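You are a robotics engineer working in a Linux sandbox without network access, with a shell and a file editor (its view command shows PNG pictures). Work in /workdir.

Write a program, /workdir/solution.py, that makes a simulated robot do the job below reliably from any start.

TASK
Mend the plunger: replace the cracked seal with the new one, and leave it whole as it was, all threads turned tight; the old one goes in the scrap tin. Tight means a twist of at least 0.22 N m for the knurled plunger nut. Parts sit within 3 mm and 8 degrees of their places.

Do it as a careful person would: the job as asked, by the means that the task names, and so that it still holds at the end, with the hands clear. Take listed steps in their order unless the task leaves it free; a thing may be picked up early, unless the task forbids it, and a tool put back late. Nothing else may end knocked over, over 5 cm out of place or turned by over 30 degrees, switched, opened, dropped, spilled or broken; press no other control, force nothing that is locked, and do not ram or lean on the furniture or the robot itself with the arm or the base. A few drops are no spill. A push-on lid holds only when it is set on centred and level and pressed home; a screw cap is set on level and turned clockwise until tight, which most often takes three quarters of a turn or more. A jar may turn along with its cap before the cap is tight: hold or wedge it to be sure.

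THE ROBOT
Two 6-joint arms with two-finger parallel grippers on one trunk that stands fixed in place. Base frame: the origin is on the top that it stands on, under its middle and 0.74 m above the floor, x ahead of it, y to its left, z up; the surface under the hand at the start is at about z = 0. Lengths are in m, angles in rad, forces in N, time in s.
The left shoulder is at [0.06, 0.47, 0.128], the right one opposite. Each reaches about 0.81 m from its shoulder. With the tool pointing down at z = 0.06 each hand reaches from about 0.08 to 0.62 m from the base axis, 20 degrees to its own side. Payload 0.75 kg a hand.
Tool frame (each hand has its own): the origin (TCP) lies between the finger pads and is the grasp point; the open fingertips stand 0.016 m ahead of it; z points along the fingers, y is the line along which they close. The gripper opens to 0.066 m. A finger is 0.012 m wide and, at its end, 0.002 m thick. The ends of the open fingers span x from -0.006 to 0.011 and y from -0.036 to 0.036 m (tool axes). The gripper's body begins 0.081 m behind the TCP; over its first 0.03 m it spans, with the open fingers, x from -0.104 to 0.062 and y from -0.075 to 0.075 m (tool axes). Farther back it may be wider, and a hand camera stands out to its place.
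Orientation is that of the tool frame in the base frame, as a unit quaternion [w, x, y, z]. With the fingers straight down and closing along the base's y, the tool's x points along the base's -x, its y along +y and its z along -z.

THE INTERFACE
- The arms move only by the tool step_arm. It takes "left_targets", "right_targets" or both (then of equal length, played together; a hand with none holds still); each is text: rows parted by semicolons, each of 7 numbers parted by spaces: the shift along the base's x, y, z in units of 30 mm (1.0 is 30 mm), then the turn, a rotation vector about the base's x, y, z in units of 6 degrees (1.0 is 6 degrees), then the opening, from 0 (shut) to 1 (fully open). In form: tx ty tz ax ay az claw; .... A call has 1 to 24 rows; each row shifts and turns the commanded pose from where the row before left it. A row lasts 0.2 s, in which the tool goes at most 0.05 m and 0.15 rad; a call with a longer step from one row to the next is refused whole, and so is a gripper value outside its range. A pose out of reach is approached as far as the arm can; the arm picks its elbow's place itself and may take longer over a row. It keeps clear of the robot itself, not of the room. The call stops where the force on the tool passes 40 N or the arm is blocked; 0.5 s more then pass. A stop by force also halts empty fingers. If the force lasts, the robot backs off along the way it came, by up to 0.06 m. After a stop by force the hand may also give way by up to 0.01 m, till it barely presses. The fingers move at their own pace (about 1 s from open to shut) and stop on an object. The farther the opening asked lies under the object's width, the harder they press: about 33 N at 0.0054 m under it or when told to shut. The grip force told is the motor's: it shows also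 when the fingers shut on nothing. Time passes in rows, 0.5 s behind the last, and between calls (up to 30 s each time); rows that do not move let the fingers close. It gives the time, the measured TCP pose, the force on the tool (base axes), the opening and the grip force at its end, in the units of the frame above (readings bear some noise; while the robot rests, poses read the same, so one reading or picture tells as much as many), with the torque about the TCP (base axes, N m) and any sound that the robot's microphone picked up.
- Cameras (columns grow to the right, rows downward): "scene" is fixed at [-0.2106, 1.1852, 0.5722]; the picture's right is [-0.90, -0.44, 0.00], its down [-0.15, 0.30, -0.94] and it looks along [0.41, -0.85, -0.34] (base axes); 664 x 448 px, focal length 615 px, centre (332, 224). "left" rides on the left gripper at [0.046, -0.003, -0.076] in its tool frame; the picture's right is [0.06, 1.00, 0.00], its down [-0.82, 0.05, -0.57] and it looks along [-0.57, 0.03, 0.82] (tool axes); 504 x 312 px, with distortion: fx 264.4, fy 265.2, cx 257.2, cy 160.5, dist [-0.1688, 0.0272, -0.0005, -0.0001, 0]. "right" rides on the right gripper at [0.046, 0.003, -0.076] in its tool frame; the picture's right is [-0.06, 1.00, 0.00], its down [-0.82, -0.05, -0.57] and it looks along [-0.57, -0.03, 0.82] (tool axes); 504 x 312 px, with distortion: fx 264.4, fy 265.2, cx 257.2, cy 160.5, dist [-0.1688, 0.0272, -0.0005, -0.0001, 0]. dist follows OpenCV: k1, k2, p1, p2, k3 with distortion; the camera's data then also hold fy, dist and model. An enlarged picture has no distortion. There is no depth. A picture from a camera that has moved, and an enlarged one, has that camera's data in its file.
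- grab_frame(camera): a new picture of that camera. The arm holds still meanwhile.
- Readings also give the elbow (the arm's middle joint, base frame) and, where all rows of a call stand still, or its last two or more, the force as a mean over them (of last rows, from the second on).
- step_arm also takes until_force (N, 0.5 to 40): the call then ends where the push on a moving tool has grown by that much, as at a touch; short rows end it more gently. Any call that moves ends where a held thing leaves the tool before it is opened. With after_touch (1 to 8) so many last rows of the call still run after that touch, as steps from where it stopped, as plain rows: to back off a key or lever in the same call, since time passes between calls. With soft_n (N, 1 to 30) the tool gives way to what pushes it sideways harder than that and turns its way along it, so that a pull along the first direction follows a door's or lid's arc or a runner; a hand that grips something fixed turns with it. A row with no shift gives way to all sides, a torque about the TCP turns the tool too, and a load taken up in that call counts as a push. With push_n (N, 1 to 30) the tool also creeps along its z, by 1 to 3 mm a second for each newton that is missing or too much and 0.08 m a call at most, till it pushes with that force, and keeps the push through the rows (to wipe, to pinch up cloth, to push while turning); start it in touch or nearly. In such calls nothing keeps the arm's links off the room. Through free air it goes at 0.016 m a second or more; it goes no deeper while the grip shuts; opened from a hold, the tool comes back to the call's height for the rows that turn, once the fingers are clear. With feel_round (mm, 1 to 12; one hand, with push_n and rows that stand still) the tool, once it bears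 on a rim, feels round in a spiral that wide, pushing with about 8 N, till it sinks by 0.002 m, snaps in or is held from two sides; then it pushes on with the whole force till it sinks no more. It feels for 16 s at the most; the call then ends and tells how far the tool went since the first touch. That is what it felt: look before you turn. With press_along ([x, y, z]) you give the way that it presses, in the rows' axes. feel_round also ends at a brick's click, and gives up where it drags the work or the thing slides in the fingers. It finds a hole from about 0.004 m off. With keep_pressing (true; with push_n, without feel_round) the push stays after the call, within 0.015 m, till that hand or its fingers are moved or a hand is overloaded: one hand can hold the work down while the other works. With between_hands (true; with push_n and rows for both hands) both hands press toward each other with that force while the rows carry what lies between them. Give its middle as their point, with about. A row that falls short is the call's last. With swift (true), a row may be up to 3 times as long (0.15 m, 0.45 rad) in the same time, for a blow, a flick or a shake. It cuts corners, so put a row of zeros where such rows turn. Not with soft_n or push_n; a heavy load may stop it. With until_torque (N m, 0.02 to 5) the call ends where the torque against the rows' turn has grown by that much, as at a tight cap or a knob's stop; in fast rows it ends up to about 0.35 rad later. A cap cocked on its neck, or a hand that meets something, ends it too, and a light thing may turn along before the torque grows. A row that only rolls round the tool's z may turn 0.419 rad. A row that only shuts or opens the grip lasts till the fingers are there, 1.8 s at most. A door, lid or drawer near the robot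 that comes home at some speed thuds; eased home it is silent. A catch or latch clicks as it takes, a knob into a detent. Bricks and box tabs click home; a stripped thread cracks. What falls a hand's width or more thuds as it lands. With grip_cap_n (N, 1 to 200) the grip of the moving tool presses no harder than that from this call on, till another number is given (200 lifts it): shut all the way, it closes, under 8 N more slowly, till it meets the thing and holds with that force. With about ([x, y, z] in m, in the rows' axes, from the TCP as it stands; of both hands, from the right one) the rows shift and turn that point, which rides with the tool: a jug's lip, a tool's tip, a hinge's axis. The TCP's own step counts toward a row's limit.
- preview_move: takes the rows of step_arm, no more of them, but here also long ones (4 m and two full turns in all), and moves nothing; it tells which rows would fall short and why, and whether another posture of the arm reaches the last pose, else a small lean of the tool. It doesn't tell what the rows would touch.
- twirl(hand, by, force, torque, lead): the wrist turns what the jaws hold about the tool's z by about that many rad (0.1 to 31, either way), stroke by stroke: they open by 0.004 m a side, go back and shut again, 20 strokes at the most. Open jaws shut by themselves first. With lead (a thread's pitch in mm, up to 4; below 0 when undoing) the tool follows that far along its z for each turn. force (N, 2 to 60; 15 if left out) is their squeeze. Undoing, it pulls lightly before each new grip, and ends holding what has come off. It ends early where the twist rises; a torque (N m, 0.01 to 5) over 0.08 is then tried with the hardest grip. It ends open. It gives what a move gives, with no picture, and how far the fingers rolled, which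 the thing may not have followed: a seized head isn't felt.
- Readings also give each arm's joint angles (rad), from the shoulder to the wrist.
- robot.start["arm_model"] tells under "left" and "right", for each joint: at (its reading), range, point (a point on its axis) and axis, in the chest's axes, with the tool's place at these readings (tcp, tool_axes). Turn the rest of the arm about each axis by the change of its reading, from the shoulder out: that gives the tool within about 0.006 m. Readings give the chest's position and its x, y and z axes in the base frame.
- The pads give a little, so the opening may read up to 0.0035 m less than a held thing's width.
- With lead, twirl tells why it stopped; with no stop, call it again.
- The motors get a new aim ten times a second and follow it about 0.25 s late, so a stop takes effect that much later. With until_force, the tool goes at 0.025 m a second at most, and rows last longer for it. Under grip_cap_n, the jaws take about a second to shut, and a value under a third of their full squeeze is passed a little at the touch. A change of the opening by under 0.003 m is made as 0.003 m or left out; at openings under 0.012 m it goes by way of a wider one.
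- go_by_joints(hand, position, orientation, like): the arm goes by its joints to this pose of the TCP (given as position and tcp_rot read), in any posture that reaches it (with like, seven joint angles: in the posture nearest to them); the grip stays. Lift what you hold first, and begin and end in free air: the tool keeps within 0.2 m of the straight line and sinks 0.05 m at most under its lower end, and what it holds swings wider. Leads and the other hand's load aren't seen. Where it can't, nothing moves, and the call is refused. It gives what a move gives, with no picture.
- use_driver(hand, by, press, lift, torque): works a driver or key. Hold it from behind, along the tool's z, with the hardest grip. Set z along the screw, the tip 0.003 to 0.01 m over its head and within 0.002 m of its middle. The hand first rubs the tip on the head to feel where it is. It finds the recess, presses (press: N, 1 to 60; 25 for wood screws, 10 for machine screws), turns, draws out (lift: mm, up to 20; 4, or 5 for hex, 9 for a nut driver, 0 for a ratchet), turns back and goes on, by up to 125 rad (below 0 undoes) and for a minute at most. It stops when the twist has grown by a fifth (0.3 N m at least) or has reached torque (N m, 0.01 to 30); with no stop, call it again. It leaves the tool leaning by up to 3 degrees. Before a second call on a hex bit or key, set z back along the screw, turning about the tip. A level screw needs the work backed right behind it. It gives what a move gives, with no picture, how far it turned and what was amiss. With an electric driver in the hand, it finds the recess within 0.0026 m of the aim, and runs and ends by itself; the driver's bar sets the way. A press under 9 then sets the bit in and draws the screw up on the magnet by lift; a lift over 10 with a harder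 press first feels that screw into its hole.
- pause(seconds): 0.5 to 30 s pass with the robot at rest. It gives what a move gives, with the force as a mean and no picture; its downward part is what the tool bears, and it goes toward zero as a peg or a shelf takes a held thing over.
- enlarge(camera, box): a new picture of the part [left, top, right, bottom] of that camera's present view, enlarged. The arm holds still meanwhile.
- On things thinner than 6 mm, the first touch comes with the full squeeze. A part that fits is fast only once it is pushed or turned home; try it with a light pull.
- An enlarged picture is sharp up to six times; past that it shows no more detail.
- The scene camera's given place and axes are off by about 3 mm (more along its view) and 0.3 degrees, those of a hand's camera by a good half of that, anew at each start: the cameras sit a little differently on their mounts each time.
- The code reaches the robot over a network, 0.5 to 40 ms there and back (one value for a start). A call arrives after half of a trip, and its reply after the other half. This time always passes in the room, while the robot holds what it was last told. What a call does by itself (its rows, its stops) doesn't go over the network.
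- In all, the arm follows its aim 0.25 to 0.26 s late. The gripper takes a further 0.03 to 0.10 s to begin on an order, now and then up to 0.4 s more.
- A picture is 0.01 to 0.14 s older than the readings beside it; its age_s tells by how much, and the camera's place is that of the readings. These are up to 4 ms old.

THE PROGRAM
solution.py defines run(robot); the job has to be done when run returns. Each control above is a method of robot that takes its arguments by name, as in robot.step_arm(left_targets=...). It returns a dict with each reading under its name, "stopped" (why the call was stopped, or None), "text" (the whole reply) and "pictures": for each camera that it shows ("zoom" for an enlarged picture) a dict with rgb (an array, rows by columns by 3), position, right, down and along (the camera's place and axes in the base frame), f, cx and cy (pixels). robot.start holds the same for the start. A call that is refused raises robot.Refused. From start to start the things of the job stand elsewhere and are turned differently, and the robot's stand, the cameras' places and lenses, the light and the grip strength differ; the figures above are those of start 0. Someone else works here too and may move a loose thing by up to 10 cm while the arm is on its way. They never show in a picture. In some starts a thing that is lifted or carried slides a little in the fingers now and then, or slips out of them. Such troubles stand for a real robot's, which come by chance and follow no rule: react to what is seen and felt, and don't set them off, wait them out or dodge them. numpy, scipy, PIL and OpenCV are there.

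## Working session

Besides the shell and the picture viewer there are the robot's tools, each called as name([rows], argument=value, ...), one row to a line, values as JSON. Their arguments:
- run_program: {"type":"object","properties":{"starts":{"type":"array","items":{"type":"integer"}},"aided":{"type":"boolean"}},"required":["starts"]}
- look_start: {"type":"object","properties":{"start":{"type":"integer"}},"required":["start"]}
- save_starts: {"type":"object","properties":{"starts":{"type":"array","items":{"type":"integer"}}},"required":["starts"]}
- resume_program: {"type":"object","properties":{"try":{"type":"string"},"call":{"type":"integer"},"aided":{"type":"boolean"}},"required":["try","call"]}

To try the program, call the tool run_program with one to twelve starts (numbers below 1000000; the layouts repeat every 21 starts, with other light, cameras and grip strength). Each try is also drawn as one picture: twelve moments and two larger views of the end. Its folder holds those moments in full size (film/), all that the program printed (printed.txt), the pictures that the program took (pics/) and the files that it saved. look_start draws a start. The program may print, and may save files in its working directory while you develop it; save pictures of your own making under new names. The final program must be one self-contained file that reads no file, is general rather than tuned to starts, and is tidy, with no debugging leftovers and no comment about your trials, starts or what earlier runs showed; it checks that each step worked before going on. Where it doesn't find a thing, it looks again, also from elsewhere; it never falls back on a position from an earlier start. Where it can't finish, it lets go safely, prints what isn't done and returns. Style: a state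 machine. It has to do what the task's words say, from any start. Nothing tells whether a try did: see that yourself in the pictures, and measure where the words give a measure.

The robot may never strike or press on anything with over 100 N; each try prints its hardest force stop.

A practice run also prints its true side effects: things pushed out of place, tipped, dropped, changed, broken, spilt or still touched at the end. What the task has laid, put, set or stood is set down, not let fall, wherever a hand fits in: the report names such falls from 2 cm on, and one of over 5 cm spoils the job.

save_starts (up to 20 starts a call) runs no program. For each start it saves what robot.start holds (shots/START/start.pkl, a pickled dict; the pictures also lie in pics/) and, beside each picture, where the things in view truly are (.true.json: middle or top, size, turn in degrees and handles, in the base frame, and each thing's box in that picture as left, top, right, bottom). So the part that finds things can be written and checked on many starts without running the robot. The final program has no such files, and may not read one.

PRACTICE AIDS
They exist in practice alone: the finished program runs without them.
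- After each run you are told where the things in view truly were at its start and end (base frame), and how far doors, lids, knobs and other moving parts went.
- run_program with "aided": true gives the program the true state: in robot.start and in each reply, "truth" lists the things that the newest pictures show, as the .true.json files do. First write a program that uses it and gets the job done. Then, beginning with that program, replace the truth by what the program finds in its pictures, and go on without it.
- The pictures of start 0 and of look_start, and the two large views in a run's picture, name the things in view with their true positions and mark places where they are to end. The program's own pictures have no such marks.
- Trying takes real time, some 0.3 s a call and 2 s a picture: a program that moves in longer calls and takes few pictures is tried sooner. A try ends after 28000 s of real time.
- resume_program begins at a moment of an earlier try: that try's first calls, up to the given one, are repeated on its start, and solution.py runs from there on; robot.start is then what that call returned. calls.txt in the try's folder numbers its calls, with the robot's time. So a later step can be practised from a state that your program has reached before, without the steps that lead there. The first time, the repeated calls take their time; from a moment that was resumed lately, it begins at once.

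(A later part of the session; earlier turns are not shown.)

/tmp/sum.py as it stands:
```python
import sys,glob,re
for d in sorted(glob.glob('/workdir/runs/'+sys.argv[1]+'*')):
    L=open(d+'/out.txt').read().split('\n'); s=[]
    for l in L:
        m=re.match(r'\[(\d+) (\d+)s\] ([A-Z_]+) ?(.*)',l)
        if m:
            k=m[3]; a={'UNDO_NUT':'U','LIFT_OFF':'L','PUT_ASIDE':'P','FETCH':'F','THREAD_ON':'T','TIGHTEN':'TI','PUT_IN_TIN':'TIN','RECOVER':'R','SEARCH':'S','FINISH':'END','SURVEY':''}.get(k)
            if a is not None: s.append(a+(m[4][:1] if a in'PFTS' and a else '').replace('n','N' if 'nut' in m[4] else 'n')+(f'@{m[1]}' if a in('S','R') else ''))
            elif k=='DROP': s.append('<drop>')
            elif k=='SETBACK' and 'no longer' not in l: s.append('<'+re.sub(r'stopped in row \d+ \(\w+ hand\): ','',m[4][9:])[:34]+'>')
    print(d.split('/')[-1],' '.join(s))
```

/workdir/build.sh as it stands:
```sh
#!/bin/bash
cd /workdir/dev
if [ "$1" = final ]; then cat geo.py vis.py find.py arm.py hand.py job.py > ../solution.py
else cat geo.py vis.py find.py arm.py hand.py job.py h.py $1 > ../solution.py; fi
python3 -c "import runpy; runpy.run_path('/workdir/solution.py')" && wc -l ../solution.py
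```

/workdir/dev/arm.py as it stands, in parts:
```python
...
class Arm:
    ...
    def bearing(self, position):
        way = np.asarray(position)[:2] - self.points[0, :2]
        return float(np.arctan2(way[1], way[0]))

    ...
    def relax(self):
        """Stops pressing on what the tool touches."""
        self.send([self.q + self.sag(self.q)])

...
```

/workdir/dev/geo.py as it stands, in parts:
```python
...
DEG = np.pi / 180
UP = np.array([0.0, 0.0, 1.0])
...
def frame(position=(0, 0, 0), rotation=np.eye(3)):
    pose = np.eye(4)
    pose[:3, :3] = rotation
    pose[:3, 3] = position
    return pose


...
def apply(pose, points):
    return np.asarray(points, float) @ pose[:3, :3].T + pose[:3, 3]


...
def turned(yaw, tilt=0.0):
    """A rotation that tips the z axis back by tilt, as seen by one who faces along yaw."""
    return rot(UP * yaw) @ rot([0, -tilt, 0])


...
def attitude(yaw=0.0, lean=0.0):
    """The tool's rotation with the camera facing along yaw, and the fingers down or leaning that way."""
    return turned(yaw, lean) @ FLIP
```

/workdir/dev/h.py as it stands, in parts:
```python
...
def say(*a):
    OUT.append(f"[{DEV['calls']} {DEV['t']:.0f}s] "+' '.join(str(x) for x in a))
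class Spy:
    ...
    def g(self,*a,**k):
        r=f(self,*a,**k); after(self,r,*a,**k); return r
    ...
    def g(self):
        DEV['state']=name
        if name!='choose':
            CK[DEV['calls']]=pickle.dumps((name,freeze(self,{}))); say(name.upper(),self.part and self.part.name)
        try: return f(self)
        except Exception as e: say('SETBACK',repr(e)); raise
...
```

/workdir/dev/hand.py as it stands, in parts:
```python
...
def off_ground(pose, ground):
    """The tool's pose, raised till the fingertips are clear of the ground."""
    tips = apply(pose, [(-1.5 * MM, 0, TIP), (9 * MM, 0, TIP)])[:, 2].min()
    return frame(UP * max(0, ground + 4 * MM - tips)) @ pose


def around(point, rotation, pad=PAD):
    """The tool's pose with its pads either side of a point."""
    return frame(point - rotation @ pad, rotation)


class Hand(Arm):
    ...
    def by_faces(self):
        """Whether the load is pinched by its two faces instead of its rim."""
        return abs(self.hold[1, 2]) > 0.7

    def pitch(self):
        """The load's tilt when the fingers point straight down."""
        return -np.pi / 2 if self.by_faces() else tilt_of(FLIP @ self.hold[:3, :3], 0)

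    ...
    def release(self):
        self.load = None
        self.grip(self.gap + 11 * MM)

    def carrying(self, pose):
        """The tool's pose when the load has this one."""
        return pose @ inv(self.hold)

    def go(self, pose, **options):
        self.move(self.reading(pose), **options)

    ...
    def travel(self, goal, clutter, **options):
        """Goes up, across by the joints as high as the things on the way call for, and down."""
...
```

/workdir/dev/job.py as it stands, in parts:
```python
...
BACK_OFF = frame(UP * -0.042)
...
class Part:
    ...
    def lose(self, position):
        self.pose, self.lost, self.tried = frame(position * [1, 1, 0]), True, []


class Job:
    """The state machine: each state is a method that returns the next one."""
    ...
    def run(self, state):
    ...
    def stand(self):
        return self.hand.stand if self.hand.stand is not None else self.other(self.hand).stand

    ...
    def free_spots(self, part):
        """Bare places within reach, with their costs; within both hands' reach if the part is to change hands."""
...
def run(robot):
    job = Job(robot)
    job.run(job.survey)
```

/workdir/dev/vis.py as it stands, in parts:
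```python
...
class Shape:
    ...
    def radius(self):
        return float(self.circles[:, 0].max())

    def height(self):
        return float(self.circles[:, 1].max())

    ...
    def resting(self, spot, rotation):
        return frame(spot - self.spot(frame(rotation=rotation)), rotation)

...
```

```bash
cd /workdir && python3 /tmp/sum.py 036 | cut -c1-400; grep -E "identify nut True|locate nut|plan_grip|take nut|rest |release nut" runs/036_start812440/out.txt | head -11 | cut -c1-125
cat > dev/exp12.py <<'EOF'

# saboteur: a part is stood on its rim against the stand's boss
def experiment(job,state):
    rng=np.random.default_rng(int(abs(job.left.q).sum()*1e4)+SEED)
    name=str(rng.choice(['nut','spacer','follower'],p=[.4,.35,.25])); S=dict(phase=0); print('plan',name)
    _choose,_grips=Job.choose,Job.grips
    def grips(j,h,p):
        G=list(_grips(j,h,p))
        F=[g for g in G if abs(g[2][:3,1]@p.pose[:3,2])>.7]
        return F if p.name==name and S['phase']==1 and F else G
    def choose(j):
        h=j.hand; p=h.load
        if p and p.name==name and S['phase']<2 and not h.by_faces() and S.get('n',0)<3:
            S['phase']=1; S['n']=S.get('n',0)+1; spot=j.free_spots(p)[0][1]
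            pose=off_ground(h.carrying(p.shape.resting(spot,turned(h.bearing(spot),h.pitch()+66*DEG))),0)
            j.travel(frame(UP*.04)@pose); h.go(pose,pace=.012,free=False); h.release(); h.go(pose@BACK_OFF); p.lose(spot); say('DROP side')
        elif p and p.name==name and S['phase']==1 and h.by_faces():
            S['phase']=2; C=j.stand()[:3,3]; r=p.shape.radius(); yaw=h.bearing(C)+rng.uniform(-1.1,.9)
            m=C-turned(yaw)@[.0245+r,0,0]+UP*(.0155+r)
            pose=around(m,attitude(yaw,38*DEG),apply(h.hold,UP*p.shape.height()/2)); say('DROP boss',m*1000)
            j.travel(pose@BACK_OFF); h.go(pose,pace=.012,free=False); h.relax(); h.release(); h.go(pose@BACK_OFF); p.lose(m)
        return _choose(j)
    Job.choose,Job.grips=choose,grips
    job.run(state)
SEED=2
EOF
./build.sh exp12.py
```

```text
036_start812440  Sn@5 SN@14 FN PN FN PN L Pf L Pu L Ps L Pc Fn Tn Fs Ts Fu Tu Ff Tf FN PN FN TN <the nut is upside down')> R@287 PN FN PN FN PN FN TN TI Fc TIN END
[12 219s]    plan_grip left [323.7 240.2  32.6] yaw -41 lean 3
[14 228s]    plan_grip left [316.5 237.6  32.2] yaw -42 lean 3
[17 232s]    identify nut True [363.6  64.7   5.7] [356.9  73.8  17.7] t90/-117 m0.70
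[17 232s]    plan_grip left [356.5  74.   45.7] yaw -27 lean 16
[20 241s]    locate nut True [353.9  68.9  16. ] t91/-115 m0.76 er nut[348, 64, 32]t90/-28.0
[20 241s]    plan_grip left [353.4  69.1  44.1] yaw -25 lean 16
[20 241s]    plan_grip left [353.4  69.1  44.1] yaw -25 lean 16
[22 243s]    locate nut True [353.9  67.5  15.3] t89/-119 m0.79 er nut[348, 64, 32]t90/-28.0
[22 243s]    plan_grip left [353.5  67.8  43.4] yaw -29 lean 16
[27 249s]    take nut [0.9 8.  9. ] p-90 0.0153 33.1
[31 253s]    rest [228.  78.   0.] t90/-97 tool [228.9  77.9  26.2] yaw -7 lean 0 room 84
1953 ../solution.py
```

run_program(starts=[5,9,15,16,18,7], aided=true)

```text
start 5: the program ran to its end; ended at 567 s after 462 calls; force stops 0; side effects: none; picture: runs/037_start5/film.png
truly, at the start (base frame, m): plunger stand middle [0.363, 0.096, 0.065], turned -91.0 degrees; seal middle [0.361, 0.354, 0.017], turned 66.0 degrees; brass spacer middle [0.363, 0.096, 0.073], turned -91.0 degrees; seal middle [0.363, 0.096, 0.094], turned -91.0 degrees; brass follower middle [0.363, 0.096, 0.102], turned -91.0 degrees; knurled plunger nut middle [0.363, 0.096, 0.123], turned -91.0 degrees; cracked seal middle [0.363, 0.096, 0.064], turned -91.0 degrees; scrap tin top [0.424, -0.073, 0.004], turned -80.0 degrees; scrap tin middle [0.424, -0.073, 0.018], turned -80.0 degrees; plunger parts board middle [0.329, 0.398, 0.008], turned -90.0 degrees; plunger leaflet middle [0.619, 0.146, 0.133], turned -91.0 degrees
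truly, at the end (base frame, m): plunger stand middle [0.363, 0.097, 0.065], turned -90.0 degrees; seal middle [0.363, 0.098, 0.064], turned 82.0 degrees; brass spacer middle [0.363, 0.097, 0.073], turned -117.0 degrees; seal middle [0.363, 0.097, 0.094], turned -97.0 degrees; brass follower middle [0.363, 0.097, 0.102], turned -94.0 degrees; knurled plunger nut middle [0.363, 0.097, 0.123], turned -52.0 degrees; cracked seal middle [0.426, -0.072, 0.012], turned -68.0 degrees; scrap tin top [0.424, -0.073, 0.004], turned -80.0 degrees; plunger parts board middle [0.329, 0.398, 0.008], turned -90.0 degrees; brown shorts middle [0.311, -0.482, 0.032], its own corners (two of the hem, then the upper outer ends) [[0.268, -0.443, 0.001], [0.288, -0.55, 0.001], [0.316, -0.561, 0.023], [0.225, -0.45, 0.001]], the middle of its top edge [0.324, -0.562, 0.051], 21% lying open; scrap tin middle [0.424, -0.073, 0.018], turned -80.0 degrees; plunger leaflet middle [0.619, 0.146, 0.133], turned -91.0 degrees
plan spacer
Done: the new seal is in, the nut is tight and the cracked seal lies in the tin.
cpu 51 looks 80

start 9: the program ran to its end; ended at 577 s after 474 calls; force stops 0; side effects: none; picture: runs/037_start9/film.png
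truly, at the start (base frame, m): plunger stand middle [0.407, 0.142, 0.065], turned -100.0 degrees; seal middle [0.432, 0.482, 0.017], turned 159.0 degrees; brass spacer middle [0.407, 0.142, 0.073], turned -100.0 degrees; seal middle [0.407, 0.142, 0.094], turned -100.0 degrees; brass follower middle [0.407, 0.142, 0.102], turned -100.0 degrees; knurled plunger nut middle [0.407, 0.142, 0.123], turned -100.0 degrees; cracked seal middle [0.407, 0.142, 0.064], turned -100.0 degrees; scrap tin top [0.364, -0.084, 0.004], turned -85.0 degrees; scrap tin middle [0.364, -0.084, 0.018], turned -85.0 degrees; plunger parts board middle [0.33, 0.436, 0.008], turned -92.0 degrees; plunger leaflet middle [0.613, 0.12, 0.133], turned -90.0 degrees
truly, at the end (base frame, m): plunger stand middle [0.407, 0.142, 0.065], turned -100.0 degrees; seal middle [0.407, 0.141, 0.064], turned -176.0 degrees; brass spacer middle [0.407, 0.141, 0.073], turned -117.0 degrees; seal middle [0.407, 0.142, 0.094], turned -118.0 degrees; brass follower middle [0.407, 0.142, 0.102], turned -118.0 degrees; knurled plunger nut middle [0.407, 0.142, 0.123], turned -92.0 degrees; cracked seal middle [0.367, -0.082, 0.012], turned -76.0 degrees; scrap tin top [0.364, -0.084, 0.004], turned -85.0 degrees; plunger parts board middle [0.33, 0.436, 0.008], turned -92.0 degrees; brown shorts middle [0.311, -0.482, 0.032], its own corners (two of the hem, then the upper outer ends) [[0.268, -0.443, 0.001], [0.288, -0.55, 0.001], [0.316, -0.561, 0.023], [0.225, -0.45, 0.001]], the middle of its top edge [0.324, -0.562, 0.051], 21% lying open; scrap tin middle [0.364, -0.084, 0.018], turned -85.0 degrees
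plan nut
Setback in fetch: stopped in row 3 (left hand): the held thing left the tool; the commanded pose is now the measured one
Done: the new seal is in, the nut is tight and the cracked seal lies in the tin.
cpu 57 looks 83

start 15: the program ran to its end; ended at 563 s after 470 calls; force stops 0; side effects: none; picture: runs/037_start15/film.png
truly, at the start (base frame, m): plunger stand middle [0.399, 0.144, 0.065], turned -107.0 degrees; seal middle [0.383, 0.35, 0.017], turned 178.0 degrees; brass spacer middle [0.399, 0.144, 0.073], turned -107.0 degrees; seal middle [0.399, 0.144, 0.094], turned -107.0 degrees; brass follower middle [0.399, 0.144, 0.102], turned -107.0 degrees; knurled plunger nut middle [0.399, 0.144, 0.123], turned -107.0 degrees; cracked seal middle [0.399, 0.144, 0.064], turned -107.0 degrees; scrap tin top [0.424, -0.061, 0.004], turned -98.0 degrees; scrap tin middle [0.424, -0.061, 0.018], turned -98.0 degrees; plunger parts board middle [0.333, 0.39, 0.008], turned -90.0 degrees; plunger leaflet middle [0.621, 0.097, 0.133], turned -90.0 degrees
truly, at the end (base frame, m): plunger stand middle [0.399, 0.144, 0.065], turned -107.0 degrees; seal middle [0.399, 0.144, 0.064], turned -161.0 degrees; brass spacer middle [0.399, 0.144, 0.073], turned -140.0 degrees; seal middle [0.399, 0.144, 0.094], turned -120.0 degrees; brass follower middle [0.4, 0.144, 0.102], turned -140.0 degrees; knurled plunger nut middle [0.399, 0.144, 0.123], turned 75.0 degrees; cracked seal middle [0.423, -0.058, 0.012], turned -85.0 degrees; scrap tin top [0.424, -0.061, 0.004], turned -98.0 degrees; plunger parts board middle [0.333, 0.39, 0.008], turned -90.0 degrees; brown shorts middle [0.311, -0.482, 0.032], its own corners (two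 of the hem, then the upper outer ends) [[0.268, -0.443, 0.001], [0.288, -0.55, 0.001], [0.316, -0.561, 0.023], [0.225, -0.45, 0.001]], the middle of its top edge [0.324, -0.562, 0.051], 21% lying open; scrap tin middle [0.424, -0.061, 0.018], turned -98.0 degrees
plan nut
Done: the new seal is in, the nut is tight and the cracked seal lies in the tin.
cpu 51 looks 82

start 16: the program ran to its end; ended at 679 s after 500 calls; force stops 0; side effects: none; picture: runs/037_start16/film.png
truly, at the start (base frame, m): plunger stand middle [0.377, 0.131, 0.065], turned -109.0 degrees; seal middle [0.325, 0.399, 0.017], turned 32.0 degrees; brass spacer middle [0.377, 0.131, 0.073], turned -109.0 degrees; seal middle [0.377, 0.131, 0.094], turned -109.0 degrees; brass follower middle [0.377, 0.131, 0.102], turned -109.0 degrees; knurled plunger nut middle [0.377, 0.131, 0.123], turned -109.0 degrees; cracked seal middle [0.377, 0.131, 0.064], turned -109.0 degrees; scrap tin top [0.4, -0.066, 0.004], turned -73.0 degrees; scrap tin middle [0.4, -0.066, 0.018], turned -73.0 degrees; plunger parts board middle [0.334, 0.391, 0.008], turned -90.0 degrees; plunger leaflet middle [0.62, 0.125, 0.133], turned -90.0 degrees
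truly, at the end (base frame, m): plunger stand middle [0.377, 0.131, 0.065], turned -109.0 degrees; seal middle [0.377, 0.131, 0.064], turned 57.0 degrees; brass spacer middle [0.377, 0.131, 0.073], turned -123.0 degrees; seal middle [0.377, 0.131, 0.094], turned -125.0 degrees; brass follower middle [0.377, 0.132, 0.102], turned 144.0 degrees; knurled plunger nut middle [0.377, 0.131, 0.123], turned 70.0 degrees; cracked seal middle [0.401, -0.066, 0.012], turned -85.0 degrees; scrap tin top [0.4, -0.066, 0.004], turned -73.0 degrees; plunger parts board middle [0.334, 0.391, 0.008], turned -90.0 degrees; brown shorts middle [0.311, -0.482, 0.032], its own corners (two of the hem, then the upper outer ends) [[0.268, -0.443, 0.001], [0.288, -0.55, 0.001], [0.316, -0.561, 0.023], [0.225, -0.45, 0.001]], the middle of its top edge [0.325, -0.562, 0.051], 21% lying open; scrap tin middle [0.4, -0.066, 0.018], turned -73.0 degrees
plan follower
Done: the new seal is in, the nut is tight and the cracked seal lies in the tin.
cpu 97 looks 95

start 18: the program ran to its end; ended at 666 s after 521 calls; force stops 0; side effects: none; picture: runs/037_start18/film.png
truly, at the start (base frame, m): plunger stand middle [0.394, 0.06, 0.065], turned -102.0 degrees; seal middle [0.384, 0.421, 0.017], turned 71.0 degrees; brass spacer middle [0.394, 0.06, 0.073], turned -102.0 degrees; seal middle [0.394, 0.06, 0.094], turned -102.0 degrees; brass follower middle [0.394, 0.06, 0.102], turned -102.0 degrees; knurled plunger nut middle [0.394, 0.06, 0.123], turned -102.0 degrees; cracked seal middle [0.394, 0.06, 0.064], turned -102.0 degrees; scrap tin top [0.329, -0.133, 0.004], turned -69.0 degrees; scrap tin middle [0.329, -0.133, 0.018], turned -69.0 degrees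; plunger parts board middle [0.328, 0.341, 0.008], turned -91.0 degrees; plunger leaflet middle [0.621, 0.075, 0.133], turned -90.0 degrees
truly, at the end (base frame, m): plunger stand middle [0.394, 0.06, 0.065], turned -102.0 degrees; seal middle [0.394, 0.06, 0.064], turned 87.0 degrees; brass spacer middle [0.394, 0.061, 0.073], turned -116.0 degrees; seal middle [0.394, 0.061, 0.094], turned -120.0 degrees; brass follower middle [0.394, 0.06, 0.102], turned -101.0 degrees; knurled plunger nut middle [0.394, 0.06, 0.123], turned -133.0 degrees; cracked seal middle [0.329, -0.132, 0.012], turned -73.0 degrees; scrap tin top [0.329, -0.133, 0.004], turned -69.0 degrees; plunger parts board middle [0.328, 0.342, 0.008], turned -91.0 degrees; brown shorts middle [0.311, -0.532, 0.032], its own corners (two of the hem, then the upper outer ends) [[0.268, -0.493, 0.001], [0.288, -0.6, 0.001], [0.316, -0.611, 0.023], [0.225, -0.5, 0.001]], the middle of its top edge [0.324, -0.612, 0.051], 21% lying open; scrap tin middle [0.329, -0.133, 0.018], turned -69.0 degrees
plan nut
Done: the new seal is in, the nut is tight and the cracked seal lies in the tin.
cpu 62 looks 97

start 7: the program ran to its end; ended at 583 s after 468 calls; force stops 0; side effects: none; picture: runs/037_start7/film.png
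truly, at the start (base frame, m): plunger stand middle [0.408, 0.081, 0.065], turned -74.0 degrees; seal middle [0.435, 0.417, 0.017], turned -175.0 degrees; brass spacer middle [0.408, 0.081, 0.073], turned -74.0 degrees; seal middle [0.408, 0.081, 0.094], turned -74.0 degrees; brass follower middle [0.408, 0.081, 0.102], turned -74.0 degrees; knurled plunger nut middle [0.408, 0.081, 0.123], turned -74.0 degrees; cracked seal middle [0.408, 0.081, 0.064], turned -74.0 degrees; scrap tin top [0.35, -0.104, 0.004], turned -76.0 degrees; scrap tin middle [0.35, -0.104, 0.018], turned -76.0 degrees; plunger leaflet middle [0.611, 0.118, 0.133], turned -91.0 degrees; plunger parts board middle [0.329, 0.389, 0.008], turned -91.0 degrees
truly, at the end (base frame, m): plunger stand middle [0.408, 0.082, 0.065], turned -74.0 degrees; seal middle [0.408, 0.082, 0.064], turned -152.0 degrees; brass spacer middle [0.408, 0.082, 0.073], turned -91.0 degrees; seal middle [0.408, 0.082, 0.094], turned -90.0 degrees; brass follower middle [0.407, 0.082, 0.102], turned -93.0 degrees; knurled plunger nut middle [0.408, 0.082, 0.123], turned 96.0 degrees; cracked seal middle [0.354, -0.103, 0.012], turned -44.0 degrees; scrap tin top [0.35, -0.104, 0.004], turned -76.0 degrees; plunger parts board middle [0.329, 0.389, 0.008], turned -91.0 degrees; brown shorts middle [0.311, -0.482, 0.032], its own corners (two of the hem, then the upper outer ends) [[0.268, -0.443, 0.001], [0.288, -0.55, 0.001], [0.316, -0.561, 0.023], [0.225, -0.45, 0.001]], the middle of its top edge [0.324, -0.562, 0.051], 21% lying open; scrap tin middle [0.35, -0.104, 0.018], turned -76.0 degrees; filter bowl middle [0.321, 0.485, -0.162], turned -90.0 degrees
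plan nut
Done: the new seal is in, the nut is tight and the cracked seal lies in the tin.
cpu 49 looks 82
```

```bash
cd /workdir && python3 /tmp/sum.py 037 | head -60; ./build.sh final && cp solution.py keep/sol_038_final.py && awk 'length>120' solution.py | head; wc solution.py; ls runs | tail -5
```

```text
037_start15  Sn@5 U <drop> SN@80 L Pf L Pu L Ps L Pc Fn Tn Fs Ts Fu Tu Ff Tf FN <drop> SN@272 FN <drop> SN@291 FN TN TI Fc TIN END
037_start16  Sn@5 U PN L <drop> Sf@101 L Pu L Ps L Pc Fn Tn Fs Ts Fu Tu Ff <drop> Sf@238 Ff <drop> Sf@271 Ff Pf Ff Pf Ff Tf FN TN TI Fc TIN END
037_start18  Sn@5 U <drop> SN@88 L Pf L Pu L Ps L Pc Fn Tn Fs Ts Fu Tu Ff Tf FN <drop> SN@266 FN <drop> SN@285 FN <drop> SN@307 FN PN FN PN FN TN TI Fc TIN END
037_start5  Sn@5 U PN L Pf L Pu L <drop> Ss@125 L Pc Fn Tn Fs <drop> Ss@181 Fs <drop> Ss@197 Fs Ts Fu Tu Ff Tf FN TN TI Fc TIN END
037_start7  Sn@5 U <drop> SN@80 L Pf L Pu L Ps L Pc Fn Tn Fs Ts Fu Tu Ff Tf FN <drop> SN@264 FN <drop> SN@282 FN TN TI Fc TIN END
037_start9  Sn@5 U <drop> SN@82 L Pf L Pu L Ps L Pc Fn Tn Fs Ts Fu Tu Ff Tf FN <drop> SN@254 FN <drop> SN@273 FN <the held thing left the tool; the > R@284 SN@290 FN TN TI Fc TIN END
1783 ../solution.py
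 1783 10529 86003 solution.py
037_start16
037_start18
037_start5
037_start7
037_start9
```

run_program(starts=[428741,403899,527282,434045,294952,285600,625713,738791,248740,837856,182553,790948])

```text
start 428741: the program ran to its end; ended at 526 s after 459 calls; force stops 0; side effects: none; picture: runs/038_start428741/film.png
truly, at the start (base frame, m): plunger stand middle [0.363, 0.097, 0.065], turned -91.0 degrees; seal middle [0.361, 0.354, 0.017], turned 66.0 degrees; brass spacer middle [0.363, 0.097, 0.073], turned -91.0 degrees; seal middle [0.363, 0.097, 0.094], turned -91.0 degrees; brass follower middle [0.363, 0.097, 0.102], turned -91.0 degrees; knurled plunger nut middle [0.363, 0.097, 0.123], turned -91.0 degrees; cracked seal middle [0.363, 0.097, 0.064], turned -91.0 degrees; scrap tin top [0.424, -0.073, 0.004], turned -80.0 degrees; scrap tin middle [0.424, -0.073, 0.018], turned -80.0 degrees; plunger leaflet middle [0.619, 0.146, 0.133], turned -91.0 degrees; plunger parts board middle [0.329, 0.398, 0.008], turned -90.0 degrees
truly, at the end (base frame, m): plunger stand middle [0.363, 0.096, 0.065], turned -91.0 degrees; seal middle [0.363, 0.097, 0.064], turned 84.0 degrees; brass spacer middle [0.362, 0.097, 0.073], turned -108.0 degrees; seal middle [0.363, 0.096, 0.094], turned -93.0 degrees; brass follower middle [0.362, 0.097, 0.102], turned -105.0 degrees; knurled plunger nut middle [0.363, 0.096, 0.123], turned -42.0 degrees; cracked seal middle [0.424, -0.072, 0.012], turned -76.0 degrees; scrap tin top [0.424, -0.073, 0.004], turned -80.0 degrees; plunger parts board middle [0.329, 0.398, 0.008], turned -90.0 degrees; brown shorts middle [0.311, -0.482, 0.032], its own corners (two of the hem, then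 the upper outer ends) [[0.268, -0.443, 0.001], [0.288, -0.55, 0.001], [0.316, -0.561, 0.023], [0.225, -0.45, 0.001]], the middle of its top edge [0.325, -0.562, 0.051], 21% lying open; scrap tin middle [0.424, -0.073, 0.018], turned -80.0 degrees; plunger leaflet middle [0.619, 0.146, 0.133], turned -91.0 degrees
Done: the new seal is in, the nut is tight and the cracked seal lies in the tin.

start 403899: the program ran to its end; ended at 535 s after 469 calls; force stops 0; side effects: none; picture: runs/038_start403899/film.png
truly, at the start (base frame, m): plunger stand middle [0.428, 0.156, 0.065], turned -92.0 degrees; seal middle [0.386, 0.415, 0.017], turned -111.0 degrees; brass spacer middle [0.428, 0.156, 0.073], turned -92.0 degrees; seal middle [0.428, 0.156, 0.094], turned -92.0 degrees; brass follower middle [0.428, 0.156, 0.102], turned -92.0 degrees; knurled plunger nut middle [0.428, 0.156, 0.123], turned -92.0 degrees; cracked seal middle [0.428, 0.156, 0.064], turned -92.0 degrees; scrap tin top [0.361, -0.076, 0.004], turned -115.0 degrees; scrap tin middle [0.361, -0.076, 0.018], turned -115.0 degrees; plunger parts board middle [0.329, 0.399, 0.008], turned -93.0 degrees; plunger leaflet middle [0.613, 0.12, 0.133], turned -90.0 degrees
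truly, at the end (base frame, m): plunger stand middle [0.424, 0.154, 0.065], turned -95.0 degrees; seal middle [0.424, 0.155, 0.064], turned -86.0 degrees; brass spacer middle [0.424, 0.155, 0.073], turned -126.0 degrees; seal middle [0.424, 0.155, 0.094], turned -130.0 degrees; brass follower middle [0.425, 0.154, 0.102], turned -115.0 degrees; knurled plunger nut middle [0.424, 0.154, 0.123], turned 102.0 degrees; cracked seal middle [0.364, -0.077, 0.012], turned -155.0 degrees; scrap tin top [0.361, -0.076, 0.004], turned -115.0 degrees; plunger parts board middle [0.329, 0.399, 0.008], turned -93.0 degrees; brown shorts middle [0.311, -0.482, 0.032], its own corners (two of the hem, then the upper outer ends) [[0.268, -0.443, 0.001], [0.288, -0.55, 0.001], [0.316, -0.561, 0.023], [0.225, -0.45, 0.001]], the middle of its top edge [0.325, -0.562, 0.051], 21% lying open; scrap tin middle [0.361, -0.076, 0.018], turned -115.0 degrees
Setback in fetch: the fingers missed the cracked seal
Done: the new seal is in, the nut is tight and the cracked seal lies in the tin.

start 527282: the program ran to its end; ended at 509 s after 447 calls; force stops 1, the hardest at 44 N; side effects: none; picture: runs/038_start527282/film.png
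truly, at the start (base frame, m): plunger stand middle [0.383, 0.099, 0.065], turned -71.0 degrees; seal middle [0.406, 0.372, 0.017], turned 20.0 degrees; brass spacer middle [0.383, 0.099, 0.073], turned -71.0 degrees; seal middle [0.383, 0.099, 0.094], turned -71.0 degrees; brass follower middle [0.383, 0.099, 0.102], turned -71.0 degrees; knurled plunger nut middle [0.383, 0.099, 0.123], turned -71.0 degrees; cracked seal middle [0.383, 0.099, 0.064], turned -71.0 degrees; scrap tin top [0.4, -0.089, 0.004], turned -108.0 degrees; scrap tin middle [0.4, -0.089, 0.018], turned -108.0 degrees; plunger parts board middle [0.335, 0.397, 0.008], turned -90.0 degrees; plunger leaflet middle [0.613, 0.12, 0.133], turned -90.0 degrees
truly, at the end (base frame, m): plunger stand middle [0.383, 0.099, 0.065], turned -71.0 degrees; seal middle [0.382, 0.099, 0.064], turned 48.0 degrees; brass spacer middle [0.382, 0.099, 0.073], turned -157.0 degrees; seal middle [0.382, 0.099, 0.094], turned -92.0 degrees; brass follower middle [0.383, 0.099, 0.102], turned -72.0 degrees; knurled plunger nut middle [0.383, 0.099, 0.123], turned 145.0 degrees; cracked seal middle [0.399, -0.09, 0.012], turned -45.0 degrees; scrap tin top [0.4, -0.089, 0.004], turned -108.0 degrees; plunger parts board middle [0.335, 0.397, 0.008], turned -90.0 degrees; brown shorts middle [0.311, -0.482, 0.032], its own corners (two of the hem, then the upper outer ends) [[0.268, -0.443, 0.001], [0.288, -0.55, 0.001], [0.316, -0.561, 0.023], [0.225, -0.45, 0.001]], the middle of its top edge [0.325, -0.562, 0.051], 21% lying open; scrap tin middle [0.4, -0.089, 0.018], turned -108.0 degrees
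Setback in fetch: stopped in row 1 (left hand): the force on the tool passed its limit at 44 N (the readings are from after the stop); the commanded pose is now the measured one
Done: the new seal is in, the nut is tight and the cracked seal lies in the tin.

start 434045: the program ran to its end; ended at 558 s after 517 calls; force stops 0; side effects: none; picture: runs/038_start434045/film.png
truly, at the start (base frame, m): plunger stand middle [0.402, 0.124, 0.065], turned -75.0 degrees; seal middle [0.329, 0.393, 0.017], turned 80.0 degrees; brass spacer middle [0.402, 0.124, 0.073], turned -75.0 degrees; seal middle [0.402, 0.124, 0.094], turned -75.0 degrees; brass follower middle [0.402, 0.124, 0.102], turned -75.0 degrees; knurled plunger nut middle [0.402, 0.124, 0.123], turned -75.0 degrees; cracked seal middle [0.402, 0.124, 0.064], turned -75.0 degrees; scrap tin top [0.399, -0.09, 0.004], turned -58.0 degrees; scrap tin middle [0.399, -0.09, 0.018], turned -58.0 degrees; plunger parts board middle [0.334, 0.436, 0.008], turned -90.0 degrees; plunger leaflet middle [0.617, 0.087, 0.133], turned -91.0 degrees
truly, at the end (base frame, m): plunger stand middle [0.402, 0.124, 0.065], turned -75.0 degrees; seal middle [0.402, 0.124, 0.064], turned 91.0 degrees; brass spacer middle [0.402, 0.124, 0.073], turned -89.0 degrees; seal middle [0.401, 0.125, 0.094], turned -90.0 degrees; brass follower middle [0.401, 0.124, 0.102], turned -76.0 degrees; knurled plunger nut middle [0.402, 0.124, 0.123], turned 122.0 degrees; cracked seal middle [0.401, -0.087, 0.012], turned -54.0 degrees; scrap tin top [0.399, -0.09, 0.004], turned -58.0 degrees; plunger parts board middle [0.334, 0.436, 0.008], turned -90.0 degrees; brown shorts middle [0.311, -0.482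, 0.032], its own corners (two of the hem, then the upper outer ends) [[0.268, -0.443, 0.001], [0.288, -0.55, 0.001], [0.316, -0.561, 0.023], [0.225, -0.45, 0.001]], the middle of its top edge [0.325, -0.562, 0.051], 21% lying open; scrap tin middle [0.399, -0.09, 0.018], turned -58.0 degrees
Done: the new seal is in, the nut is tight and the cracked seal lies in the tin.

start 294952: the program ran to its end; ended at 505 s after 432 calls; force stops 0; side effects: none; picture: runs/038_start294952/film.png
truly, at the start (base frame, m): plunger stand middle [0.408, 0.081, 0.065], turned -74.0 degrees; seal middle [0.435, 0.417, 0.017], turned -175.0 degrees; brass spacer middle [0.408, 0.081, 0.073], turned -74.0 degrees; seal middle [0.408, 0.081, 0.094], turned -74.0 degrees; brass follower middle [0.408, 0.081, 0.102], turned -74.0 degrees; knurled plunger nut middle [0.408, 0.081, 0.123], turned -74.0 degrees; cracked seal middle [0.408, 0.081, 0.064], turned -74.0 degrees; scrap tin top [0.35, -0.104, 0.004], turned -76.0 degrees; scrap tin middle [0.35, -0.104, 0.018], turned -76.0 degrees; plunger leaflet middle [0.611, 0.118, 0.133], turned -91.0 degrees; plunger parts board middle [0.329, 0.389, 0.008], turned -91.0 degrees; brown shorts middle [0.311, -0.482, 0.032], its own corners (two of the hem, then the upper outer ends) [[0.268, -0.443, 0.001], [0.288, -0.55, 0.001], [0.316, -0.561, 0.023], [0.225, -0.45, 0.001]], the middle of its top edge [0.324, -0.562, 0.051], 21% lying open
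truly, at the end (base frame, m): plunger stand middle [0.408, 0.081, 0.065], turned -74.0 degrees; seal middle [0.408, 0.081, 0.064], turned -156.0 degrees; brass spacer middle [0.407, 0.081, 0.073], turned -92.0 degrees; seal middle [0.407, 0.081, 0.094], turned -91.0 degrees; brass follower middle [0.407, 0.081, 0.102], turned -92.0 degrees; knurled plunger nut middle [0.408, 0.081, 0.123], turned 167.0 degrees; cracked seal middle [0.348, -0.105, 0.012], turned -47.0 degrees; scrap tin top [0.35, -0.104, 0.004], turned -76.0 degrees; plunger parts board middle [0.329, 0.389, 0.008], turned -91.0 degrees; brown shorts middle [0.311, -0.482, 0.032], its own corners (two of the hem, then the upper outer ends) [[0.268, -0.443, 0.001], [0.288, -0.55, 0.001], [0.316, -0.561, 0.023], [0.225, -0.45, 0.001]], the middle of its top edge [0.324, -0.562, 0.051], 21% lying open; scrap tin middle [0.35, -0.104, 0.018], turned -76.0 degrees
Done: the new seal is in, the nut is tight and the cracked seal lies in the tin.

start 285600: the program ran to its end; ended at 483 s after 412 calls; force stops 0; side effects: none; picture: runs/038_start285600/film.png
truly, at the start (base frame, m): plunger stand middle [0.397, 0.114, 0.065], turned -64.0 degrees; seal middle [0.325, 0.449, 0.017], turned 119.0 degrees; brass spacer middle [0.397, 0.114, 0.073], turned -64.0 degrees; seal middle [0.397, 0.114, 0.094], turned -64.0 degrees; brass follower middle [0.397, 0.114, 0.102], turned -64.0 degrees; knurled plunger nut middle [0.397, 0.114, 0.123], turned -64.0 degrees; cracked seal middle [0.397, 0.114, 0.064], turned -64.0 degrees; scrap tin top [0.381, -0.098, 0.004], turned -115.0 degrees; scrap tin middle [0.381, -0.098, 0.018], turned -115.0 degrees; plunger parts board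 middle [0.333, 0.39, 0.008], turned -90.0 degrees; plunger leaflet middle [0.621, 0.088, 0.133], turned -90.0 degrees
truly, at the end (base frame, m): plunger stand middle [0.397, 0.114, 0.065], turned -64.0 degrees; seal middle [0.397, 0.113, 0.064], turned 136.0 degrees; brass spacer middle [0.397, 0.113, 0.073], turned -63.0 degrees; seal middle [0.397, 0.114, 0.094], turned -81.0 degrees; brass follower middle [0.397, 0.114, 0.102], turned -81.0 degrees; knurled plunger nut middle [0.397, 0.114, 0.123], turned 115.0 degrees; cracked seal middle [0.383, -0.097, 0.012], turned -35.0 degrees; scrap tin top [0.381, -0.098, 0.004], turned -115.0 degrees; plunger parts board middle [0.333, 0.39, 0.008], turned -90.0 degrees; brown shorts middle [0.311, -0.482, 0.032], its own corners (two of the hem, then the upper outer ends) [[0.268, -0.443, 0.001], [0.288, -0.55, 0.001], [0.316, -0.561, 0.023], [0.225, -0.45, 0.001]], the middle of its top edge [0.325, -0.562, 0.051], 21% lying open; scrap tin middle [0.381, -0.098, 0.018], turned -115.0 degrees
Done: the new seal is in, the nut is tight and the cracked seal lies in the tin.

start 625713: the program ran to its end; ended at 512 s after 442 calls; force stops 2, the hardest at 40 N; side effects: none; picture: runs/038_start625713/film.png
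truly, at the start (base frame, m): plunger stand middle [0.394, 0.06, 0.065], turned -102.0 degrees; seal middle [0.384, 0.421, 0.017], turned 71.0 degrees; brass spacer middle [0.394, 0.06, 0.073], turned -102.0 degrees; seal middle [0.394, 0.06, 0.094], turned -102.0 degrees; brass follower middle [0.394, 0.06, 0.102], turned -102.0 degrees; knurled plunger nut middle [0.394, 0.06, 0.123], turned -102.0 degrees; cracked seal middle [0.394, 0.06, 0.064], turned -102.0 degrees; scrap tin top [0.329, -0.133, 0.004], turned -69.0 degrees; scrap tin middle [0.329, -0.133, 0.018], turned -69.0 degrees; plunger parts board middle [0.328, 0.341, 0.008], turned -91.0 degrees; plunger leaflet middle [0.621, 0.075, 0.133], turned -90.0 degrees
truly, at the end (base frame, m): plunger stand middle [0.394, 0.06, 0.065], turned -103.0 degrees; seal middle [0.395, 0.06, 0.064], turned 86.0 degrees; brass spacer middle [0.394, 0.061, 0.073], turned -118.0 degrees; seal middle [0.395, 0.06, 0.094], turned -119.0 degrees; brass follower middle [0.394, 0.06, 0.102], turned -103.0 degrees; knurled plunger nut middle [0.394, 0.06, 0.123], turned -62.0 degrees; cracked seal middle [0.329, -0.136, 0.012], turned -84.0 degrees; scrap tin top [0.329, -0.133, 0.004], turned -69.0 degrees; plunger parts board middle [0.328, 0.341, 0.008], turned -91.0 degrees; brown shorts middle [0.311, -0.532, 0.032], its own corners (two of the hem, then the upper outer ends) [[0.268, -0.493, 0.001], [0.288, -0.6, 0.001], [0.316, -0.611, 0.023], [0.225, -0.5, 0.001]], the middle of its top edge [0.324, -0.612, 0.051], 21% lying open; scrap tin middle [0.329, -0.133, 0.018], turned -69.0 degrees
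Setback in thread_on: stopped in row 4 (left hand): the force on the tool passed its limit at 40 N (the readings are from after the stop); the commanded pose is now the measured one
Done: the new seal is in, the nut is tight and the cracked seal lies in the tin.

start 738791: the program ran to its end; ended at 494 s after 432 calls; force stops 0; side effects: none; picture: runs/038_start738791/film.png
truly, at the start (base frame, m): plunger stand middle [0.389, 0.151, 0.065], turned -128.0 degrees; seal middle [0.337, 0.481, 0.017], turned -147.0 degrees; brass spacer middle [0.389, 0.151, 0.073], turned -128.0 degrees; seal middle [0.389, 0.151, 0.094], turned -128.0 degrees; brass follower middle [0.389, 0.151, 0.102], turned -128.0 degrees; knurled plunger nut middle [0.389, 0.151, 0.123], turned -128.0 degrees; cracked seal middle [0.389, 0.151, 0.064], turned -128.0 degrees; scrap tin top [0.384, -0.037, 0.004], turned -95.0 degrees; scrap tin middle [0.384, -0.037, 0.018], turned -95.0 degrees; plunger parts board middle [0.333, 0.44, 0.008], turned -90.0 degrees; plunger leaflet middle [0.619, 0.168, 0.133], turned -90.0 degrees; brown shorts middle [0.311, -0.432, 0.032], its own corners (two of the hem, then the upper outer ends) [[0.268, -0.393, 0.001], [0.288, -0.5, 0.001], [0.316, -0.511, 0.023], [0.225, -0.4, 0.001]], the middle of its top edge [0.324, -0.512, 0.051], 21% lying open
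truly, at the end (base frame, m): plunger stand middle [0.389, 0.151, 0.065], turned -128.0 degrees; seal middle [0.39, 0.15, 0.064], turned -120.0 degrees; brass spacer middle [0.389, 0.15, 0.073], turned -144.0 degrees; seal middle [0.389, 0.15, 0.094], turned -145.0 degrees; brass follower middle [0.39, 0.151, 0.102], turned -144.0 degrees; knurled plunger nut middle [0.389, 0.151, 0.123], turned 39.0 degrees; cracked seal middle [0.386, -0.036, 0.012], turned -115.0 degrees; scrap tin top [0.384, -0.037, 0.004], turned -95.0 degrees; plunger parts board middle [0.333, 0.44, 0.008], turned -90.0 degrees; brown shorts middle [0.311, -0.432, 0.032], its own corners (two of the hem, then the upper outer ends) [[0.268, -0.393, 0.001], [0.288, -0.5, 0.001], [0.316, -0.511, 0.023], [0.225, -0.4, 0.001]], the middle of its top edge [0.324, -0.512, 0.051], 21% lying open; scrap tin middle [0.384, -0.037, 0.018], turned -95.0 degrees; plunger leaflet middle [0.619, 0.168, 0.133], turned -90.0 degrees
Done: the new seal is in, the nut is tight and the cracked seal lies in the tin.

start 248740: the program ran to its end; ended at 528 s after 467 calls; force stops 0; side effects: none; picture: runs/038_start248740/film.png
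truly, at the start (base frame, m): plunger stand middle [0.377, 0.131, 0.065], turned -109.0 degrees; seal middle [0.325, 0.399, 0.017], turned 32.0 degrees; brass spacer middle [0.377, 0.131, 0.073], turned -109.0 degrees; seal middle [0.377, 0.131, 0.094], turned -109.0 degrees; brass follower middle [0.377, 0.131, 0.102], turned -109.0 degrees; knurled plunger nut middle [0.377, 0.131, 0.123], turned -109.0 degrees; cracked seal middle [0.377, 0.131, 0.064], turned -109.0 degrees; scrap tin top [0.4, -0.066, 0.004], turned -73.0 degrees; brown shorts middle [0.311, -0.482, 0.032], its own corners (two of the hem, then the upper outer ends) [[0.268, -0.443, 0.001], [0.288, -0.55, 0.001], [0.316, -0.561, 0.023], [0.225, -0.45, 0.001]], the middle of its top edge [0.324, -0.562, 0.051], 21% lying open; plunger parts board middle [0.334, 0.391, 0.008], turned -90.0 degrees; plunger leaflet middle [0.621, 0.125, 0.133], turned -90.0 degrees; scrap tin middle [0.4, -0.066, 0.018], turned -73.0 degrees
truly, at the end (base frame, m): plunger stand middle [0.377, 0.131, 0.065], turned -109.0 degrees; seal middle [0.378, 0.131, 0.064], turned 59.0 degrees; brass spacer middle [0.377, 0.131, 0.073], turned -125.0 degrees; seal middle [0.377, 0.131, 0.094], turned -142.0 degrees; brass follower middle [0.377, 0.131, 0.102], turned -125.0 degrees; knurled plunger nut middle [0.377, 0.131, 0.123], turned 56.0 degrees; cracked seal middle [0.401, -0.065, 0.012], turned -88.0 degrees; scrap tin top [0.4, -0.066, 0.004], turned -73.0 degrees; plunger parts board middle [0.334, 0.391, 0.008], turned -90.0 degrees; brown shorts middle [0.311, -0.482, 0.032], its own corners (two of the hem, then the upper outer ends) [[0.268, -0.443, 0.001], [0.288, -0.55, 0.001], [0.316, -0.561,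 0.023], [0.225, -0.45, 0.001]], the middle of its top edge [0.324, -0.562, 0.051], 21% lying open; scrap tin middle [0.4, -0.066, 0.018], turned -73.0 degrees
Done: the new seal is in, the nut is tight and the cracked seal lies in the tin.

start 837856: the program ran to its end; ended at 548 s after 487 calls; force stops 0; side effects: none; picture: runs/038_start837856/film.png
truly, at the start (base frame, m): plunger stand middle [0.388, 0.066, 0.065], turned -73.0 degrees; seal middle [0.324, 0.281, 0.017], turned 95.0 degrees; brass spacer middle [0.388, 0.066, 0.073], turned -73.0 degrees; seal middle [0.388, 0.066, 0.094], turned -73.0 degrees; brass follower middle [0.388, 0.066, 0.102], turned -73.0 degrees; knurled plunger nut middle [0.388, 0.066, 0.123], turned -73.0 degrees; cracked seal middle [0.388, 0.066, 0.064], turned -73.0 degrees; scrap tin top [0.341, -0.141, 0.004], turned -70.0 degrees; scrap tin middle [0.341, -0.141, 0.018], turned -70.0 degrees; plunger parts board middle [0.333, 0.34, 0.008], turned -90.0 degrees; plunger leaflet middle [0.618, 0.073, 0.133], turned -88.0 degrees
truly, at the end (base frame, m): plunger stand middle [0.388, 0.066, 0.065], turned -73.0 degrees; seal middle [0.388, 0.066, 0.064], turned 110.0 degrees; brass spacer middle [0.388, 0.066, 0.073], turned -87.0 degrees; seal middle [0.388, 0.066, 0.094], turned -82.0 degrees; brass follower middle [0.388, 0.066, 0.102], turned -73.0 degrees; knurled plunger nut middle [0.388, 0.066, 0.123], turned 110.0 degrees; cracked seal middle [0.342, -0.139, 0.012], turned -46.0 degrees; scrap tin top [0.341, -0.141, 0.004], turned -70.0 degrees; plunger parts board middle [0.333, 0.34, 0.008], turned -90.0 degrees; brown shorts middle [0.311, -0.532, 0.032], its own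 corners (two of the hem, then the upper outer ends) [[0.268, -0.493, 0.001], [0.288, -0.6, 0.001], [0.316, -0.611, 0.023], [0.225, -0.5, 0.001]], the middle of its top edge [0.324, -0.612, 0.051], 21% lying open; scrap tin middle [0.341, -0.141, 0.018], turned -70.0 degrees
Done: the new seal is in, the nut is tight and the cracked seal lies in the tin.

start 182553: the program ran to its end; ended at 492 s after 421 calls; force stops 0; side effects: none; picture: runs/038_start182553/film.png
truly, at the start (base frame, m): plunger stand middle [0.397, 0.114, 0.065], turned -64.0 degrees; seal middle [0.325, 0.449, 0.017], turned 119.0 degrees; brass spacer middle [0.397, 0.114, 0.073], turned -64.0 degrees; seal middle [0.397, 0.114, 0.094], turned -64.0 degrees; brass follower middle [0.397, 0.114, 0.102], turned -64.0 degrees; knurled plunger nut middle [0.397, 0.114, 0.123], turned -64.0 degrees; cracked seal middle [0.397, 0.114, 0.064], turned -64.0 degrees; scrap tin top [0.381, -0.098, 0.004], turned -115.0 degrees; scrap tin middle [0.381, -0.098, 0.018], turned -115.0 degrees; plunger parts board middle [0.333, 0.39, 0.008], turned -90.0 degrees; plunger leaflet middle [0.621, 0.088, 0.133], turned -90.0 degrees
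truly, at the end (base frame, m): plunger stand middle [0.397, 0.116, 0.065], turned -63.0 degrees; seal middle [0.397, 0.116, 0.064], turned 138.0 degrees; brass spacer middle [0.397, 0.116, 0.073], turned -77.0 degrees; seal middle [0.396, 0.116, 0.094], turned -78.0 degrees; brass follower middle [0.397, 0.116, 0.102], turned -63.0 degrees; knurled plunger nut middle [0.397, 0.116, 0.123], turned 135.0 degrees; cracked seal middle [0.382, -0.096, 0.012], turned -36.0 degrees; scrap tin top [0.381, -0.098, 0.004], turned -115.0 degrees; plunger parts board middle [0.332, 0.39, 0.008], turned -90.0 degrees; brown shorts middle [0.311, -0.482, 0.032], its own corners (two of the hem, then the upper outer ends) [[0.268, -0.443, 0.001], [0.288, -0.55, 0.001], [0.316, -0.561, 0.023], [0.225, -0.45, 0.001]], the middle of its top edge [0.325, -0.562, 0.051], 21% lying open; scrap tin middle [0.381, -0.098, 0.018], turned -115.0 degrees
Done: the new seal is in, the nut is tight and the cracked seal lies in the tin.

start 790948: the program ran to its end; ended at 508 s after 441 calls; force stops 0; side effects: none; picture: runs/038_start790948/film.png
truly, at the start (base frame, m): plunger stand middle [0.397, 0.11, 0.065], turned -98.0 degrees; seal middle [0.393, 0.371, 0.017], turned 90.0 degrees; brass spacer middle [0.397, 0.11, 0.073], turned -98.0 degrees; seal middle [0.397, 0.11, 0.094], turned -98.0 degrees; brass follower middle [0.397, 0.11, 0.102], turned -98.0 degrees; knurled plunger nut middle [0.397, 0.11, 0.123], turned -98.0 degrees; cracked seal middle [0.397, 0.11, 0.064], turned -98.0 degrees; scrap tin top [0.341, -0.084, 0.004], turned -70.0 degrees; scrap tin middle [0.341, -0.084, 0.018], turned -70.0 degrees; plunger parts board middle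 [0.325, 0.382, 0.008], turned -93.0 degrees; plunger leaflet middle [0.61, 0.114, 0.133], turned -91.0 degrees
truly, at the end (base frame, m): plunger stand middle [0.395, 0.109, 0.065], turned -98.0 degrees; seal middle [0.395, 0.11, 0.064], turned 103.0 degrees; brass spacer middle [0.395, 0.109, 0.073], turned -112.0 degrees; seal middle [0.395, 0.109, 0.094], turned -109.0 degrees; brass follower middle [0.396, 0.109, 0.102], turned -115.0 degrees; knurled plunger nut middle [0.395, 0.109, 0.123], turned 51.0 degrees; cracked seal middle [0.343, -0.082, 0.012], turned -72.0 degrees; scrap tin top [0.341, -0.084, 0.004], turned -70.0 degrees; plunger parts board middle [0.325, 0.382, 0.008], turned -93.0 degrees; brown shorts middle [0.311, -0.482, 0.032], its own corners (two of the hem, then the upper outer ends) [[0.268, -0.443, 0.001], [0.288, -0.55, 0.001], [0.316, -0.561, 0.023], [0.225, -0.45, 0.001]], the middle of its top edge [0.325, -0.562, 0.051], 21% lying open; scrap tin middle [0.341, -0.084, 0.018], turned -70.0 degrees
Done: the new seal is in, the nut is tight and the cracked seal lies in the tin.
```

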